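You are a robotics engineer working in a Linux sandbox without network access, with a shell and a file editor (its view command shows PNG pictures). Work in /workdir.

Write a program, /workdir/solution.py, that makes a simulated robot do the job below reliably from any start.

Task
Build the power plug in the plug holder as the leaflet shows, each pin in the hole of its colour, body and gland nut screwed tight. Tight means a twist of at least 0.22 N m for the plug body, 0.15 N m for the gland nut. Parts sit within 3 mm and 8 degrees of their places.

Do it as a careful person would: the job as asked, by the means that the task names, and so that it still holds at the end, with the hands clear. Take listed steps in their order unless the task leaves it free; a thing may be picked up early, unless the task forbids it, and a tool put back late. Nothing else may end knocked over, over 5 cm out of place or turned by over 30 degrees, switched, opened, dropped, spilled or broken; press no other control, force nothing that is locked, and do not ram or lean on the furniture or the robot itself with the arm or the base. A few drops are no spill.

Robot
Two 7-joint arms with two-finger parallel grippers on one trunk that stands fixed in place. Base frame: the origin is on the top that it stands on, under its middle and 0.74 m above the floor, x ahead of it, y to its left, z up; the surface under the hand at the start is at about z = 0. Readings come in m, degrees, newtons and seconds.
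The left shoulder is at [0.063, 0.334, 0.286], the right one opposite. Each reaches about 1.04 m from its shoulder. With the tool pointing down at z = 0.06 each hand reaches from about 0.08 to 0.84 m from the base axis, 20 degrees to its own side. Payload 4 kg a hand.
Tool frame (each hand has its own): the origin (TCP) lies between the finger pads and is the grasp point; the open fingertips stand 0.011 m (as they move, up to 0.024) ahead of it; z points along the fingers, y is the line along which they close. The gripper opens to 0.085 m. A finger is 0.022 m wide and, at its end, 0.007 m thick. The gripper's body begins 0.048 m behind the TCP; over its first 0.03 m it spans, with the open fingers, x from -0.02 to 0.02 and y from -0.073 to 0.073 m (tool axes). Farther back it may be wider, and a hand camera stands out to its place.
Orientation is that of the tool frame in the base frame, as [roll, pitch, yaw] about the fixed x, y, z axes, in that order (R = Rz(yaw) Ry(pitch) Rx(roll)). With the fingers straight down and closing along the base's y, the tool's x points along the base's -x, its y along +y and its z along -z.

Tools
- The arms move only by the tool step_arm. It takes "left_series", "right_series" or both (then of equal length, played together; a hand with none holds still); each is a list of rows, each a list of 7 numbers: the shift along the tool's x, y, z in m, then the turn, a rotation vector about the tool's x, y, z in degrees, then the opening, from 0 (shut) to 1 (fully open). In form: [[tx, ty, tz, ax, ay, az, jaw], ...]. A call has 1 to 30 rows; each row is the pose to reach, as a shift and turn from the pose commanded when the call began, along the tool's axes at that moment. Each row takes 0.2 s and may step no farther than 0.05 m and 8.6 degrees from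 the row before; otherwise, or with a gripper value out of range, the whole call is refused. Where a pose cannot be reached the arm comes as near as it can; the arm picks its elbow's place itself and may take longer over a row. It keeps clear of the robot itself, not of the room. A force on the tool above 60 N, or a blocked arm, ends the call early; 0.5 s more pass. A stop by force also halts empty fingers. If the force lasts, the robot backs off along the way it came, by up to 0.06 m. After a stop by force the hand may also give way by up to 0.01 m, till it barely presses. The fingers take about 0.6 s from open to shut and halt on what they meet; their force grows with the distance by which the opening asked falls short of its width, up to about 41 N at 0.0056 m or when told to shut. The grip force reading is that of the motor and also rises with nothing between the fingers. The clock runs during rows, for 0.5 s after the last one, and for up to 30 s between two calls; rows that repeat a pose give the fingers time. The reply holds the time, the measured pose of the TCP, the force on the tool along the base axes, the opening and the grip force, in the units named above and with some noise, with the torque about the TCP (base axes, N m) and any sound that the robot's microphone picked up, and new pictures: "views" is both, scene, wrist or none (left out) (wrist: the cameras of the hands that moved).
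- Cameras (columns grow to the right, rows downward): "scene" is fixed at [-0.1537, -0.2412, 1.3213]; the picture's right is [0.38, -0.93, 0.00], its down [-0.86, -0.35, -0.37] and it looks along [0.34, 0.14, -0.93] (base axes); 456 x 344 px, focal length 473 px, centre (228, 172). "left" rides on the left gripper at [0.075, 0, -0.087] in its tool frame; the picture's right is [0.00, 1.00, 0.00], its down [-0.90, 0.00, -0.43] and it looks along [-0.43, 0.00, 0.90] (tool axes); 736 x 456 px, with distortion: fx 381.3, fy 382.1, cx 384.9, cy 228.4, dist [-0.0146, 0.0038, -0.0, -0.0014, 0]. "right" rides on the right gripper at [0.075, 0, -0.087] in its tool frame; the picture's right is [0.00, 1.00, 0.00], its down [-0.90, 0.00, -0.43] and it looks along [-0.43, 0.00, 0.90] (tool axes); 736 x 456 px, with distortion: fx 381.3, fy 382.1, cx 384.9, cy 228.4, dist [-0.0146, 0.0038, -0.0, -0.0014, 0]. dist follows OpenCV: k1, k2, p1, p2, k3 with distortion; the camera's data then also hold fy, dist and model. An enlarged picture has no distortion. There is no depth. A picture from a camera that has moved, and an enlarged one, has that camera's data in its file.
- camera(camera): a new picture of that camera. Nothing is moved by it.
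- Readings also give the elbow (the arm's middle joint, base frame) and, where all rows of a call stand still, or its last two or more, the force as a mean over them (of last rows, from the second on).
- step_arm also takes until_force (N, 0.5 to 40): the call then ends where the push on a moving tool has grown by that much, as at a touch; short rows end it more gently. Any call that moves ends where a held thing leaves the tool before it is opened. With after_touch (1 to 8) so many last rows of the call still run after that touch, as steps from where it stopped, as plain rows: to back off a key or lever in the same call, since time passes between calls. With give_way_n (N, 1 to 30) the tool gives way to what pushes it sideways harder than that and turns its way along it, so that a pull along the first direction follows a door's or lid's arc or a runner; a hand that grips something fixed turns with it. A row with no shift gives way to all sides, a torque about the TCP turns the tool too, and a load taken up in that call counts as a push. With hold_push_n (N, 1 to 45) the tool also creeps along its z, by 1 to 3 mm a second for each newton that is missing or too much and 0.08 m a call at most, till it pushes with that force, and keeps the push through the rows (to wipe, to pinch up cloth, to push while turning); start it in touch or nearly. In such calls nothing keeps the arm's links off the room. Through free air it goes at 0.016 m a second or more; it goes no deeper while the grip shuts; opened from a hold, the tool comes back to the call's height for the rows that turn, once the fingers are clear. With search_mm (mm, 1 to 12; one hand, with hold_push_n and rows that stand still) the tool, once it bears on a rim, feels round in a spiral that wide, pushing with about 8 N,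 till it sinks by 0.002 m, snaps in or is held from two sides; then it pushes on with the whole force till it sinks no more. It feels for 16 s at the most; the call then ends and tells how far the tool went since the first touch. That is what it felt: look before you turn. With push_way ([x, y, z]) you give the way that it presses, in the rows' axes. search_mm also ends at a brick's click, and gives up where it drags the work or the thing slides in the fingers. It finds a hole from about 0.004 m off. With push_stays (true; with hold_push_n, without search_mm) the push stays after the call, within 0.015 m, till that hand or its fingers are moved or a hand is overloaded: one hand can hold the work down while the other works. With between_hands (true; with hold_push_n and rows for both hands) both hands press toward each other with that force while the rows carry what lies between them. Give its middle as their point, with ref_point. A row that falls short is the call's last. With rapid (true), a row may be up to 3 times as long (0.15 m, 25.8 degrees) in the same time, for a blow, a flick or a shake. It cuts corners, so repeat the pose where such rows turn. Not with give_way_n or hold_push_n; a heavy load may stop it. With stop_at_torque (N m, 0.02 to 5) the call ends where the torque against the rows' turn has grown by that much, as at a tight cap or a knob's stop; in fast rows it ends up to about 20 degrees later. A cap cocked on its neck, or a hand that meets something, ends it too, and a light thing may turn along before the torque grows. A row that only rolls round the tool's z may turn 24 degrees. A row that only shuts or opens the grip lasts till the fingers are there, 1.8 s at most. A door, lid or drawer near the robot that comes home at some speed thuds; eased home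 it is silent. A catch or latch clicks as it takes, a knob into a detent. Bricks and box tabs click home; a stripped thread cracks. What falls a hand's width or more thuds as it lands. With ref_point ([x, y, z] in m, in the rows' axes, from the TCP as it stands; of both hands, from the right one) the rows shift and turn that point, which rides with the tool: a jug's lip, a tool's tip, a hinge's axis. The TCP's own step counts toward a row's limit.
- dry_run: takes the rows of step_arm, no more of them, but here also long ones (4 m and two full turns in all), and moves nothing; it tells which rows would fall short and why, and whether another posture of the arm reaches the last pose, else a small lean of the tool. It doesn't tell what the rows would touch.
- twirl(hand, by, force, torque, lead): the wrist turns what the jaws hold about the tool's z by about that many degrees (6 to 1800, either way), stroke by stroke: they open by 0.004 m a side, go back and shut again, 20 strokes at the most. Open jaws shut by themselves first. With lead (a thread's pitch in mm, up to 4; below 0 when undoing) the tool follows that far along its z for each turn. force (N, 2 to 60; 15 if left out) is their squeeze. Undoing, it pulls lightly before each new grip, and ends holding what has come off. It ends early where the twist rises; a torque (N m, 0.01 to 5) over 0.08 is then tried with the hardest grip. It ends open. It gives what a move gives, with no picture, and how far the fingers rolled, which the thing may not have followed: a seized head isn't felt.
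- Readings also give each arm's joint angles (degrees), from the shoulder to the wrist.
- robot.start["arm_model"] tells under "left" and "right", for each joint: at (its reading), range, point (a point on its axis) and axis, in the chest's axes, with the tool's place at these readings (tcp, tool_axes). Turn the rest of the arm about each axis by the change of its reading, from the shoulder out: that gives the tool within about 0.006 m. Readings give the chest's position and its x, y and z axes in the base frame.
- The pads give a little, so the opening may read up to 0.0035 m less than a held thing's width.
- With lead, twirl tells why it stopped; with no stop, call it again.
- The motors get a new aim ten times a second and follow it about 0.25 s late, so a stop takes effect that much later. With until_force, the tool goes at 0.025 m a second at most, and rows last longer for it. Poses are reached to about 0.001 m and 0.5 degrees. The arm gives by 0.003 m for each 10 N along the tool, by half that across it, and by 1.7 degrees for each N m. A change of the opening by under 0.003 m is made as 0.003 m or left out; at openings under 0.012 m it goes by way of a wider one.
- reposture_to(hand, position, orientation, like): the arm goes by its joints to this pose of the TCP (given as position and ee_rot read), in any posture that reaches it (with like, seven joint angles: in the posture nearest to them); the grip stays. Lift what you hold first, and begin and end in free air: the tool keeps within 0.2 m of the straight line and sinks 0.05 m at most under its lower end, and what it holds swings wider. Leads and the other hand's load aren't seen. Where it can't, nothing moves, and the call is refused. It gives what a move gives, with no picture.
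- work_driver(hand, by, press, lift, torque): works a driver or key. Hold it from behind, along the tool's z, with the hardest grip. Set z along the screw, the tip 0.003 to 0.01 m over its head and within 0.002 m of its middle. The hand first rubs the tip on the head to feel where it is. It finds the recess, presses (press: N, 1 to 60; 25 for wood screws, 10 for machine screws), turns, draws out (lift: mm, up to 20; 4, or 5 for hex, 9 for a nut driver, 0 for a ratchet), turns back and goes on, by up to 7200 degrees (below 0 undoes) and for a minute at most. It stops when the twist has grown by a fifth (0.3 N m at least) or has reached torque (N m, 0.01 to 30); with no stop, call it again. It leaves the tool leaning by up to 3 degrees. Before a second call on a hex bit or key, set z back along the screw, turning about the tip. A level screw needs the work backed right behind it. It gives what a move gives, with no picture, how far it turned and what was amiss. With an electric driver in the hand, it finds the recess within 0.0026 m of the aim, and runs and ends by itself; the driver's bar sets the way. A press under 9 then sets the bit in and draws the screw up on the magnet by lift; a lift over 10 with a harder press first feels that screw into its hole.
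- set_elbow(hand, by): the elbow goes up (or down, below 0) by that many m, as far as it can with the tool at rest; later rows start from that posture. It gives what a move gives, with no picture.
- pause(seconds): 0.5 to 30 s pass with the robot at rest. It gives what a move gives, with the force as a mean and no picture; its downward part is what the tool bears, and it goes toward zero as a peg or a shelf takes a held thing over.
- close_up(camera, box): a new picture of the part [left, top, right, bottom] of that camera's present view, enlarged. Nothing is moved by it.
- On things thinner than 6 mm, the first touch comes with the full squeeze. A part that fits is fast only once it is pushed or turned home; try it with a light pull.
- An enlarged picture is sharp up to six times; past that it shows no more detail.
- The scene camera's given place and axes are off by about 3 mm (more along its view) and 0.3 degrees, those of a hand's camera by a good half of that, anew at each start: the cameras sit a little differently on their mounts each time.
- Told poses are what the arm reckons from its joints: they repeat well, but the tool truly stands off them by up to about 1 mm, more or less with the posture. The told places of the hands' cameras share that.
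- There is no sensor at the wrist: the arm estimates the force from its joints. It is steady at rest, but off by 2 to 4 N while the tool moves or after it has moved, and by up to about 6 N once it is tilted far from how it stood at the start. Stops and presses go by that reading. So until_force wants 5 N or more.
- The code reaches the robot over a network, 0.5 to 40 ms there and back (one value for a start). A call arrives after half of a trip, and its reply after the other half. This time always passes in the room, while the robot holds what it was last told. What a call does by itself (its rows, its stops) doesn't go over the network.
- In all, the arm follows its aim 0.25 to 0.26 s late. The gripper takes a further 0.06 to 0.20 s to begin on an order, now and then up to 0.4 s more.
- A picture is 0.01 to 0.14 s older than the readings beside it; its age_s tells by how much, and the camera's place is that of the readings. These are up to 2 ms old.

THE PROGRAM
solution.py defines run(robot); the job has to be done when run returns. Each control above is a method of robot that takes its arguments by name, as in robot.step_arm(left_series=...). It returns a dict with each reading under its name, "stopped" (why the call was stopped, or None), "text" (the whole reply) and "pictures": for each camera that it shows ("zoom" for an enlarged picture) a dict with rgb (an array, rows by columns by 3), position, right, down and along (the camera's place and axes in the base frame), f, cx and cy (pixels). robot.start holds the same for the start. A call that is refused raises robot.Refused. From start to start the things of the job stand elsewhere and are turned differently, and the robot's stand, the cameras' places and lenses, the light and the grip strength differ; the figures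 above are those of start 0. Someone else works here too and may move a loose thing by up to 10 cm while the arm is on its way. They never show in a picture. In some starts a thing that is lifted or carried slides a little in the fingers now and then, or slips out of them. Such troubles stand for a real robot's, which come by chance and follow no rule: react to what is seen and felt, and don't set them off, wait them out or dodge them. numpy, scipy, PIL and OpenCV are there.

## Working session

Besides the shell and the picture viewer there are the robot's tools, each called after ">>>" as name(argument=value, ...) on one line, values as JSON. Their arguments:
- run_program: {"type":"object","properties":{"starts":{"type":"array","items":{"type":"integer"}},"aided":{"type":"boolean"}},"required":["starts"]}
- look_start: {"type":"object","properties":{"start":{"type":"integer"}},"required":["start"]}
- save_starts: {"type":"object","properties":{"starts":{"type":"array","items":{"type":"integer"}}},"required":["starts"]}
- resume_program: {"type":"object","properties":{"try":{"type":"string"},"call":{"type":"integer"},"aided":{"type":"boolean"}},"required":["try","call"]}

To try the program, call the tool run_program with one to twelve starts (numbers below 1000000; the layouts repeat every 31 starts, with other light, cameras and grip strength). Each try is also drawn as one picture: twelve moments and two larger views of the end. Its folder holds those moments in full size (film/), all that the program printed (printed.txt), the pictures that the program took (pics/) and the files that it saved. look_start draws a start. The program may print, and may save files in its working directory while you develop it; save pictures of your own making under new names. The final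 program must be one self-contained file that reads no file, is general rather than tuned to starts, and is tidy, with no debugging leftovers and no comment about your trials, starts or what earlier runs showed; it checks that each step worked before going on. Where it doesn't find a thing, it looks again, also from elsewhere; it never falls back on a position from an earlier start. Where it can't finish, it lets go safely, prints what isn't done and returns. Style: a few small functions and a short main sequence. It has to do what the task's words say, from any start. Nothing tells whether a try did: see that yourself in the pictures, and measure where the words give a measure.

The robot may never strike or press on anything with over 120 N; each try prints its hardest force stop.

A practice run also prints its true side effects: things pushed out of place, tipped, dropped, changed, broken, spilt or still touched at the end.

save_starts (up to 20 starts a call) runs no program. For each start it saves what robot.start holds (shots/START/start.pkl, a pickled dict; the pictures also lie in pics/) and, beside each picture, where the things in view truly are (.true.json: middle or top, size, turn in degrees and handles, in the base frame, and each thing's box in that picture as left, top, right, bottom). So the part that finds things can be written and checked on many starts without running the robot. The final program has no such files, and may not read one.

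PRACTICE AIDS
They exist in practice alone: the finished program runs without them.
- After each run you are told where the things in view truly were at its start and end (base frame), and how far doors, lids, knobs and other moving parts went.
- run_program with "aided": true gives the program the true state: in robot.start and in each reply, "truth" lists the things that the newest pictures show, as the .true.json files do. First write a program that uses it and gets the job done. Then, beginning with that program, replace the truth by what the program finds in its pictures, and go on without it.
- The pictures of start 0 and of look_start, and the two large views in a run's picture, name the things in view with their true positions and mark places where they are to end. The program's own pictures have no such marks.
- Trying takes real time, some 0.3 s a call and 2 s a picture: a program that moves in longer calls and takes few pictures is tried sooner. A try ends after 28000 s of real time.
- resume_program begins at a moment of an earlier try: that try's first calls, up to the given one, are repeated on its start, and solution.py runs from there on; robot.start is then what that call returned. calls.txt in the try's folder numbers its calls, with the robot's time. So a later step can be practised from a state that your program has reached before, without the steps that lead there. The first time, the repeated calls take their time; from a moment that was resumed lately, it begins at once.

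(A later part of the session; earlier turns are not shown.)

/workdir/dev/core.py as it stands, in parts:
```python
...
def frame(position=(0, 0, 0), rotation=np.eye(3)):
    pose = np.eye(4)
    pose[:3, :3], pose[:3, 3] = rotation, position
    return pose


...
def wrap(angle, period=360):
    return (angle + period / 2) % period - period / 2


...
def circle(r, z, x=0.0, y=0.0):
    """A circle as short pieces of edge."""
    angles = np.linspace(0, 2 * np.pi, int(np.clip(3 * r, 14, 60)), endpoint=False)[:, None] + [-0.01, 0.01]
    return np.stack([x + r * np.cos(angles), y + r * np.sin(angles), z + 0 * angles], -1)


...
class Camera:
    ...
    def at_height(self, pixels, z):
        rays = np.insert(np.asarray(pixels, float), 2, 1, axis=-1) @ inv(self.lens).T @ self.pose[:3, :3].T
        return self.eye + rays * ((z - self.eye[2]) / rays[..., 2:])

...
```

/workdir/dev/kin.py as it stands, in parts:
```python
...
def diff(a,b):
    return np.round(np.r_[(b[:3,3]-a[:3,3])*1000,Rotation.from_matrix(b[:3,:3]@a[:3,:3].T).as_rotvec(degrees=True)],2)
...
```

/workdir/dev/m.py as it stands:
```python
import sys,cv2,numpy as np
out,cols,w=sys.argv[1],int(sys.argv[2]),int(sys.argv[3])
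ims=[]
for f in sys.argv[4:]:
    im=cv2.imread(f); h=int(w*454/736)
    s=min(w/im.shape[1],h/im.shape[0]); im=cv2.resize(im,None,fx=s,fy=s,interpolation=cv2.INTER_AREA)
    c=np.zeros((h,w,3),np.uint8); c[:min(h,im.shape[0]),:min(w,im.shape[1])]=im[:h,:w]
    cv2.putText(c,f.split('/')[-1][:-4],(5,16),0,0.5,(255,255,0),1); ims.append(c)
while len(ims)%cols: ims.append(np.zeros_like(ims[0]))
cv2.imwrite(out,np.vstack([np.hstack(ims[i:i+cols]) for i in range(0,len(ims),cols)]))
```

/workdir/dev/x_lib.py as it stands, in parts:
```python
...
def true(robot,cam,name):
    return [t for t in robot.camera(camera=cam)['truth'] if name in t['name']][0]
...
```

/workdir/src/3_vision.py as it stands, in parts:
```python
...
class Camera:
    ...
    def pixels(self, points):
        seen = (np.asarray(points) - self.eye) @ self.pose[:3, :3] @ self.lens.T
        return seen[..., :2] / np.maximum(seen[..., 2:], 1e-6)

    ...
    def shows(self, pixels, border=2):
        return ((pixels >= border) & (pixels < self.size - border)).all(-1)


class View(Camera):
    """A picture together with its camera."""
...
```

View /workdir/dev/a.png

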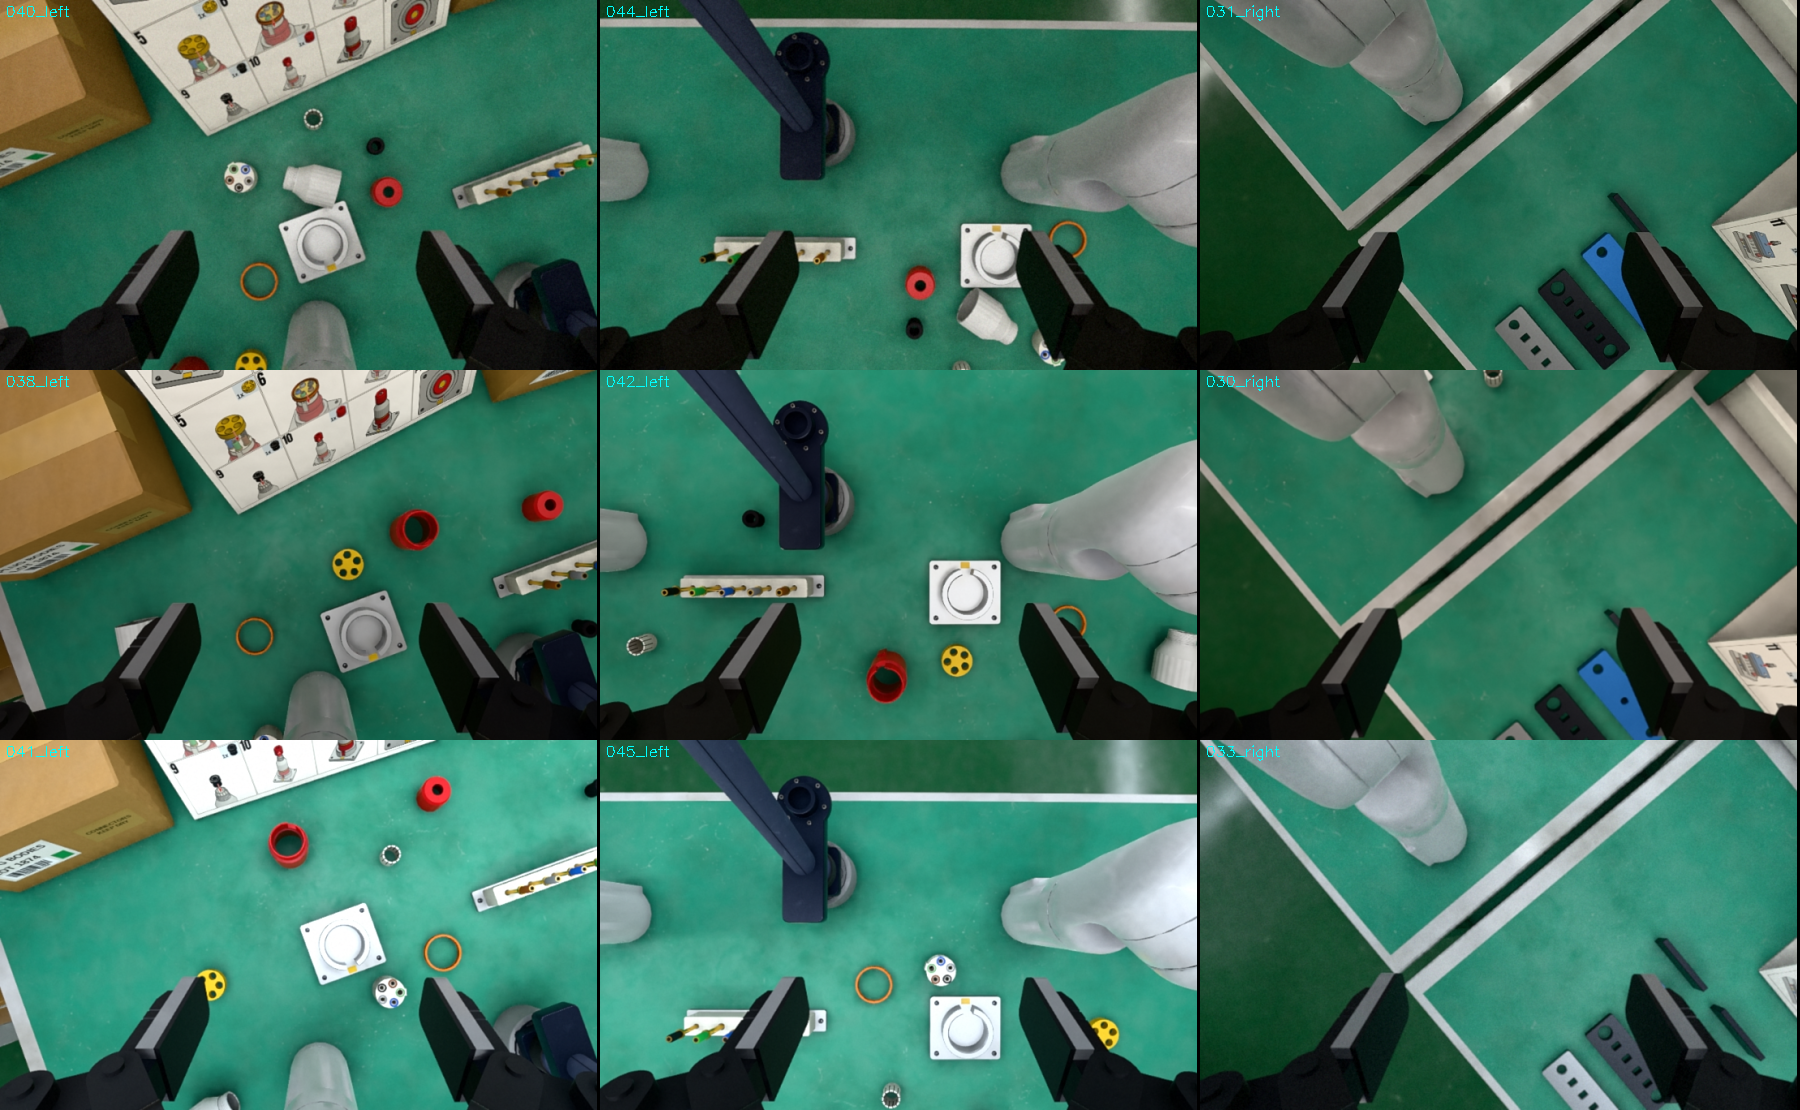

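```bash
cd /workdir; cat src/1_geometry.py src/2_shapes.py src/3_vision.py src/5_room.py src/6_hand.py > dev/core.py; cat > dev/data.py <<'E'
import pickle,glob,json,re
import numpy as np
def truth(s):
    out={}
    for c in ('scene','left','right'):
        for t in json.load(open(f'/workdir/shots/{s%31}/pics/000_{c}.true.json'))['things']: out[t['name']]=t
    return out
def load(run,View):
    vs=[]
    for d in pickle.load(open(f'/workdir/runs/{run}/views.pkl','rb')):
        if d['tool'] is None: continue
        L=d['lens']; v=View(dict(rgb=d['rgb'],f=L[0,0],fy=L[1,1],cx=L[0,2]+.5,cy=L[1,2]+.5),d['pose']); v.tool=d['tool']; v.balls=d.get('balls'); vs.append(v)
    return vs
RUNS=['033_start28']+[f'034_start{s}' for s in (6,7,11,13,18,27,29,30)]
E
cat > dev/t2.py <<'E'
import sys; sys.path.insert(0,'dev')
from core import *
from data import *
np.set_printoptions(suppress=True, linewidth=200, precision=2)
P={'plug shell':(27,47),'contact carrier':(21,30),'pin retainer':(22,12),'sealing ring':(27.8,8),'clamping cage':(13,24),'cable grommet':(10,25),'gland nut':(15,33)}
for name,(r,z) in [*P.items(),('mat',(0,0))]:
    print(name)
    for run in RUNS[::2]:
        T=truth(int(run.split('start')[1])); rows=[]
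        for v in load(run,View)[:]:
            hsv=cv2.cvtColor(v.rgb.astype(np.float32)/255,cv2.COLOR_RGB2HSV)
            m=(abs(hsv[...,0]-160)<15)&(hsv[...,1]>0.4); level=np.median(hsv[...,2][m])
            if name=='mat': rows.append(hsv[m][::50]/[1,1,level]); continue
            if name not in T: continue
            c=T[name]['centre']; px=v.pixels(circle(r,z)[:,0]/1000+[c[0],c[1],0])
            if v.shows(px).all() and px[:,1].max()<270:
                s=hsv[px[:,1].round().astype(int),px[:,0].round().astype(int)]/[1,1,level]; s[:,0]=wrap(s[:,0]-60)+60; rows.append(s)
        if rows: print('  ',run,round(level,2),*np.percentile(np.vstack(rows),[10,50,90],axis=0).T)
E
python3 dev/t2.py
```

```text
plug shell
   033_start28 0.42 [-0.53  1.39  7.9 ] [0.53 0.92 1.  ] [0.65 0.96 1.32]
   034_start7 0.6 [-2.55  0.   15.19] [0.28 0.74 0.88] [0.89 1.16 1.28]
   034_start13 0.52 [3.48 5.68 9.61] [0.72 0.87 1.  ] [0.8  1.09 1.3 ]
contact carrier
   033_start28 0.42 [ 84.  153.  186.5] [0.05 0.15 0.66] [0.62 1.11 1.85]
   034_start27 0.44 [ 40.95  58.33 135.8 ] [0.06 0.09 0.21] [1.17 1.76 2.06]
   034_start30 0.55 [ 27.83  60.   151.44] [0.09 0.15 0.5 ] [0.69 1.36 1.96]
pin retainer
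   033_start28 0.42 [47.73 51.2  58.55] [0.54 0.62 0.74] [1.15 1.77 1.86]
   034_start30 0.55 [42.63 46.04 68.91] [0.61 0.72 0.84] [0.81 1.69 1.94]
sealing ring
   033_start28 0.42 [29.5  32.36 48.31] [0.49 0.74 0.87] [0.99 1.39 1.68]
   034_start30 0.55 [25.45 30.6  52.56] [0.4  0.59 0.71] [0.92 1.28 1.52]
clamping cage
   033_start28 0.42 [146.25 156.92 161.11] [0.09 0.2  0.47] [0.78 1.08 1.64]
   034_start7 0.6 [143.35 161.31 164.49] [0.05 0.14 0.42] [0.81 1.13 1.42]
   034_start13 0.52 [ 50.23 104.44 147.14] [0.15 0.37 0.55] [0.45 1.04 1.42]
   034_start27 0.44 [ 71.6   85.71 113.14] [0.06 0.07 0.1 ] [1.28 1.8  1.9 ]
   034_start30 0.55 [ 45.43 104.   144.13] [0.02 0.08 0.13] [1.08 1.18 1.56]
cable grommet
   033_start28 0.42 [169.32 200.   220.  ] [0.22 0.29 0.71] [0.16 0.21 0.27]
   034_start7 0.6 [192.49 210.   218.36] [0.23 0.27 0.33] [0.28 0.3  0.32]
   034_start13 0.52 [ 36.    60.   116.93] [0.31 0.34 0.38] [0.25 0.27 0.35]
   034_start27 0.44 [-21.   20.  144.6] [0.   0.13 0.31] [0.13 0.18 0.21]
   034_start30 0.55 [ 0.   16.07 60.  ] [0.09 0.19 0.28] [0.17 0.19 0.2 ]
gland nut
   033_start28 0.42 [-2.22 -1.74 -0.9 ] [0.69 0.72 0.75] [1.6  1.64 1.68]
   034_start7 0.6 [-3.73 -2.99 -1.85] [0.77 0.79 0.82] [1.52 1.55 1.6 ]
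   034_start13 0.52 [2.82 3.29 3.7 ] [0.65 0.67 0.7 ] [1.73 1.75 1.77]
   034_start27 0.44 [-0.44  0.43  0.87] [0.74 0.77 0.8 ] [1.64 1.68 1.71]
   034_start30 0.55 [-0.75 -0.37  0.  ] [0.74 0.76 0.77] [1.49 1.52 1.54]
mat
   033_start28 0.42 [161.25 163.04 164.68] [0.63 0.72 0.81] [0.79 1.   1.1 ]
   034_start7 0.6 [150.   165.15 166.48] [0.55 0.64 0.73] [0.57 1.   1.11]
   034_start13 0.52 [146.67 149.66 152.53] [0.51 0.58 0.68] [0.87 1.   1.1 ]
   034_start27 0.44 [156.63 158.68 160.54] [0.6  0.68 0.76] [0.86 1.   1.09]
   034_start30 0.55 [154.29 156.99 159.07] [0.51 0.59 0.67] [0.83 1.   1.08]
```

```bash
cd /workdir; for r in 004 005 006 007 008 009 010 011 012 013 014; do echo -n "$r: "; ls runs/${r}_start0/pics/*.png | xargs -n1 basename | sed 's/.png//' | tr '\n' ' '; echo; done | cut -c1-420; ls runs/002_start1/pics | head -50 | tr '\n' ' '
```

```text
004: 000_left 000_right 000_scene 002_left 003_zoom 004_zoom 005_zoom 006_zoom 007_zoom 008_zoom 
005: 000_left 000_right 000_scene 003_left 007_left 008_zoom 012_left 013_zoom 016_left 017_zoom 021_left 022_zoom 027_left 028_zoom 031_left 032_zoom 036_left 037_zoom 041_left 042_zoom 045_left 046_zoom 050_left 051_zoom 056_right 057_zoom 060_right 061_zoom 065_right 066_zoom 069_right 070_zoom 
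006: 000_left 000_right 000_scene 018_left 019_zoom 023_left 024_zoom 028_left 029_zoom 032_left 033_zoom 037_left 038_zoom 046_right 047_zoom 050_right 051_zoom 055_right 056_zoom 060_right 061_zoom 064_right 065_zoom 068_right 069_zoom 071_right 072_zoom 074_right 075_zoom 
007: 000_left 000_right 000_scene 
008: 000_left 000_right 000_scene 007_zoom 011_zoom 015_zoom 019_zoom 022_zoom 026_zoom 030_zoom 034_zoom 039_left 041_left 044_left 052_zoom 056_zoom 060_zoom 064_zoom 067_zoom 071_zoom 074_zoom 078_zoom 083_right 085_right 087_right 094_zoom 098_zoom 101_zoom 104_zoom 107_zoom 111_zoom 
009: 000_left 000_right 000_scene 002_left 
010: 000_left 000_right 000_scene 002_left 004_right 009_zoom 015_zoom 025_zoom 033_zoom 040_zoom 050_zoom 057_zoom 
011: 000_left 000_right 000_scene 002_left 004_right 009_zoom 014_right 016_right 019_zoom 029_zoom 037_zoom 043_right 045_right 048_zoom 058_zoom 065_zoom 
012: 072_left 075_left 078_zoom 088_zoom 096_zoom 101_left 103_left 106_zoom 116_zoom 124_zoom 129_left 131_left 134_zoom 143_zoom 151_zoom 156_left 158_left 161_zoom 170_zoom 178_zoom 182_left 184_left 187_zoom 196_zoom 204_zoom 
013: 073_left 075_left 078_zoom 088_zoom 095_left 098_left 101_zoom 110_zoom 118_left 120_left 123_zoom 133_zoom 140_left 142_left 145_zoom 154_zoom 161_left 163_left 166_zoom 175_zoom 184_zoom 193_zoom 199_zoom 207_zoom 211_zoom 214_zoom 217_zoom 221_zoom 
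014: 
000_left.json 000_left.png 000_right.json 000_right.png 000_scene.json 000_scene.png ls: cannot access 'runs/014_start0/pics/*.png': No such file or directory
basename: missing operand
Try 'basename --help' for more information.
```

```bash
cd /workdir; python3 dev/m.py dev/a.png 3 600 runs/006_start0/pics/{046_right,047_zoom,051_zoom,056_zoom}.png runs/012_start0/pics/{078_zoom,088_zoom,096_zoom,184_left,204_zoom}.png
```

```text
(no output)
```

View /workdir/dev/a.png

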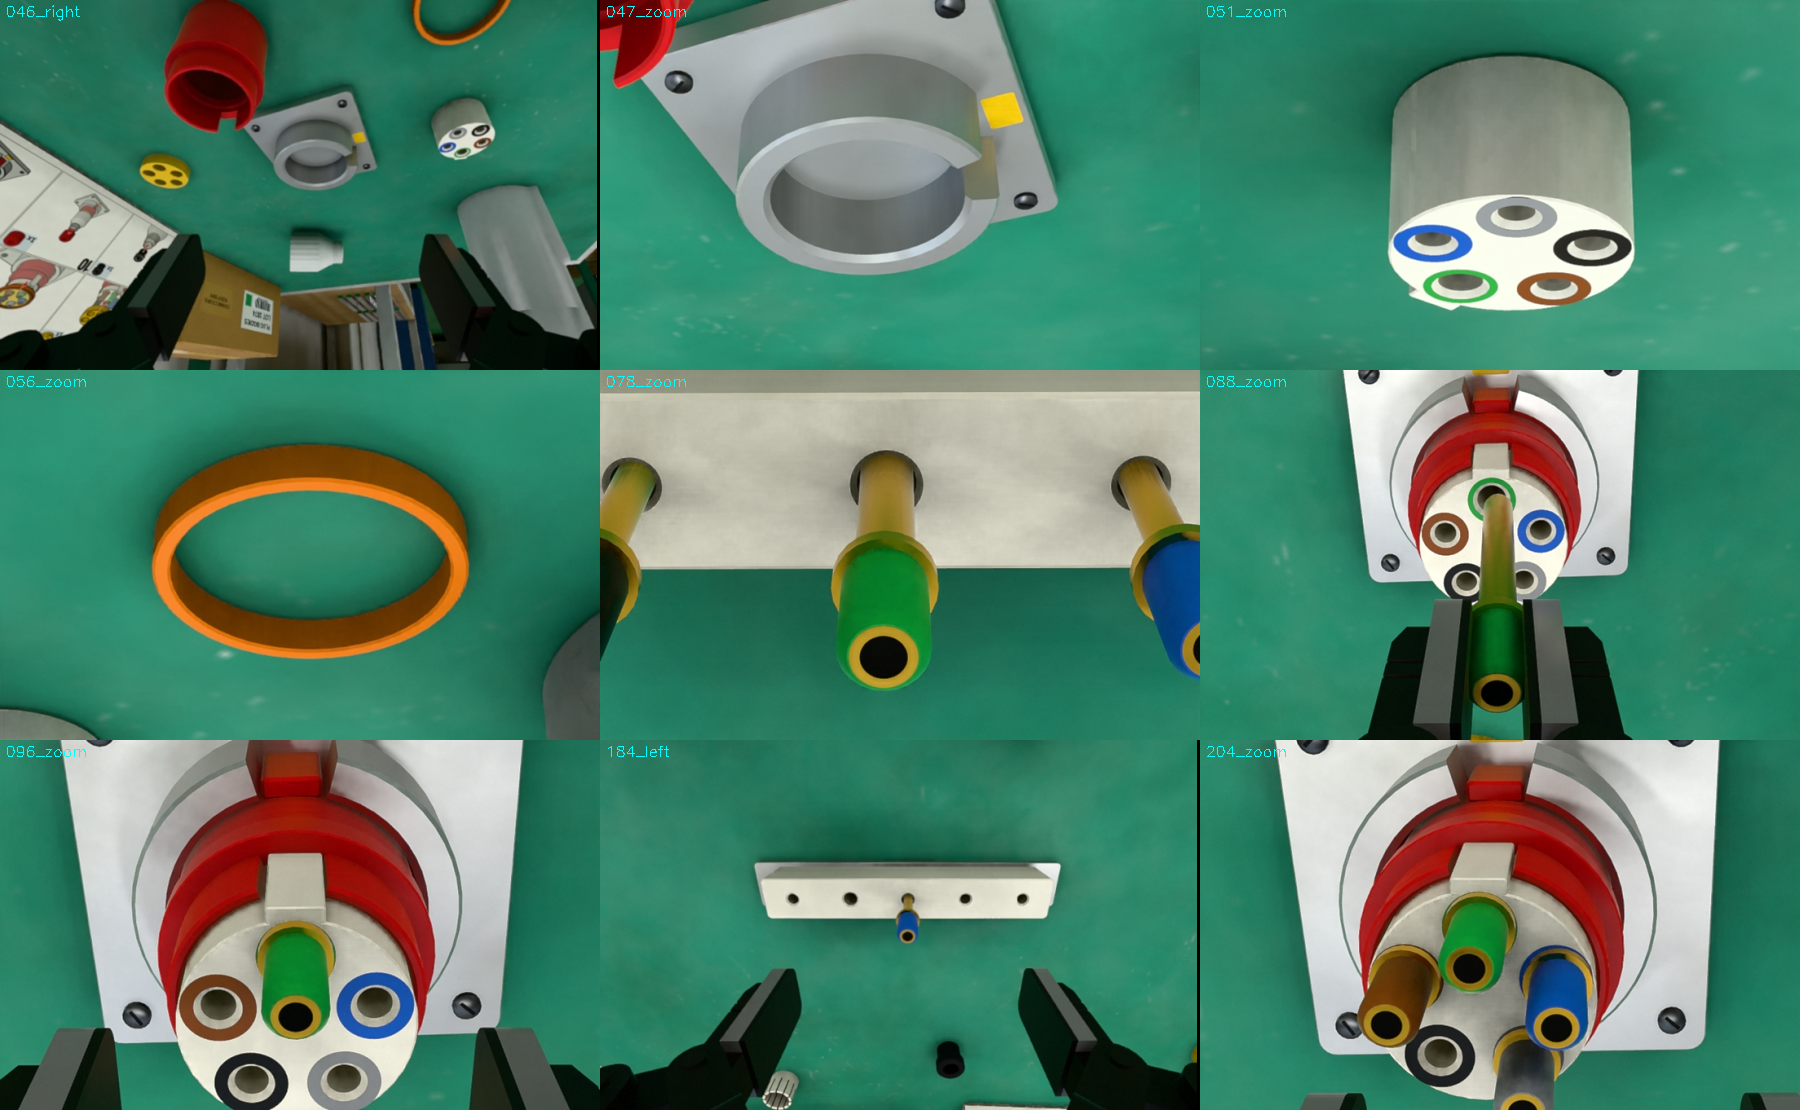

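```bash
cd /workdir; cat >> dev/data.py <<'E'
def pic(path,View,frame,Rotation):
    import cv2
    d=json.load(open(path+'.json')); d['rgb']=cv2.imread(path+'.png')[:,:,::-1]
    return View(d,frame(d['position'],Rotation.from_matrix(np.array([d['right'],d['down'],d['along']]).T).as_matrix()))
E
cat > dev/t3.py <<'E'
import sys; sys.path.insert(0,'dev')
from core import *
from data import *
np.set_printoptions(suppress=True, linewidth=200, precision=1)
v=pic('runs/012_start0/pics/184_left',View,frame,Rotation); k=736/600
P=lambda u,w:[(u-600)*k,(w-740)*k]
holes=np.array([P(793,898.5),P(1022,898.5)])
for z in (0.03,0.034,0.036,0.038,0.04): print(z,np.linalg.norm(np.diff(v.at_height(holes,z),axis=0))*1000)
print(v.at_height([P(767,917),P(1048,917),P(761,879),P(1053,879)],0.036)*1000)
print(v.at_height([P(755,863),P(1060,863)],0.004)*1000, v.at_height([P(755,863),P(1060,863)],0.006)*1000)
v=load('034_start27',View)[0]; c=cv2.resize(v.rgb[:,:,::-1],None,fx=1,fy=1)
u=v.pixels([0.18,-0.06,0.02]).astype(int); cv2.imwrite('dev/b.png',cv2.resize(c[u[1]-60:u[1]+60,max(u[0]-110,0):u[0]+110],None,fx=4,fy=4,interpolation=cv2.INTER_CUBIC))
E
python3 dev/t3.py
```

```text
0.03 156.68428924931013
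0.034 153.55216952418647
0.036 151.98610966162468
0.038 150.4200497990628
0.04 148.85398993650105
[[ 240.8 -308.6   36. ]
 [ 240.5 -116.9   36. ]
 [ 214.1 -307.1   36. ]
 [ 213.7 -118.7   36. ]]
[[ 211.7 -325.1    4. ]
 [ 211.2 -101.     4. ]] [[ 211.2 -324.1    6. ]
 [ 210.7 -101.9    6. ]]
```

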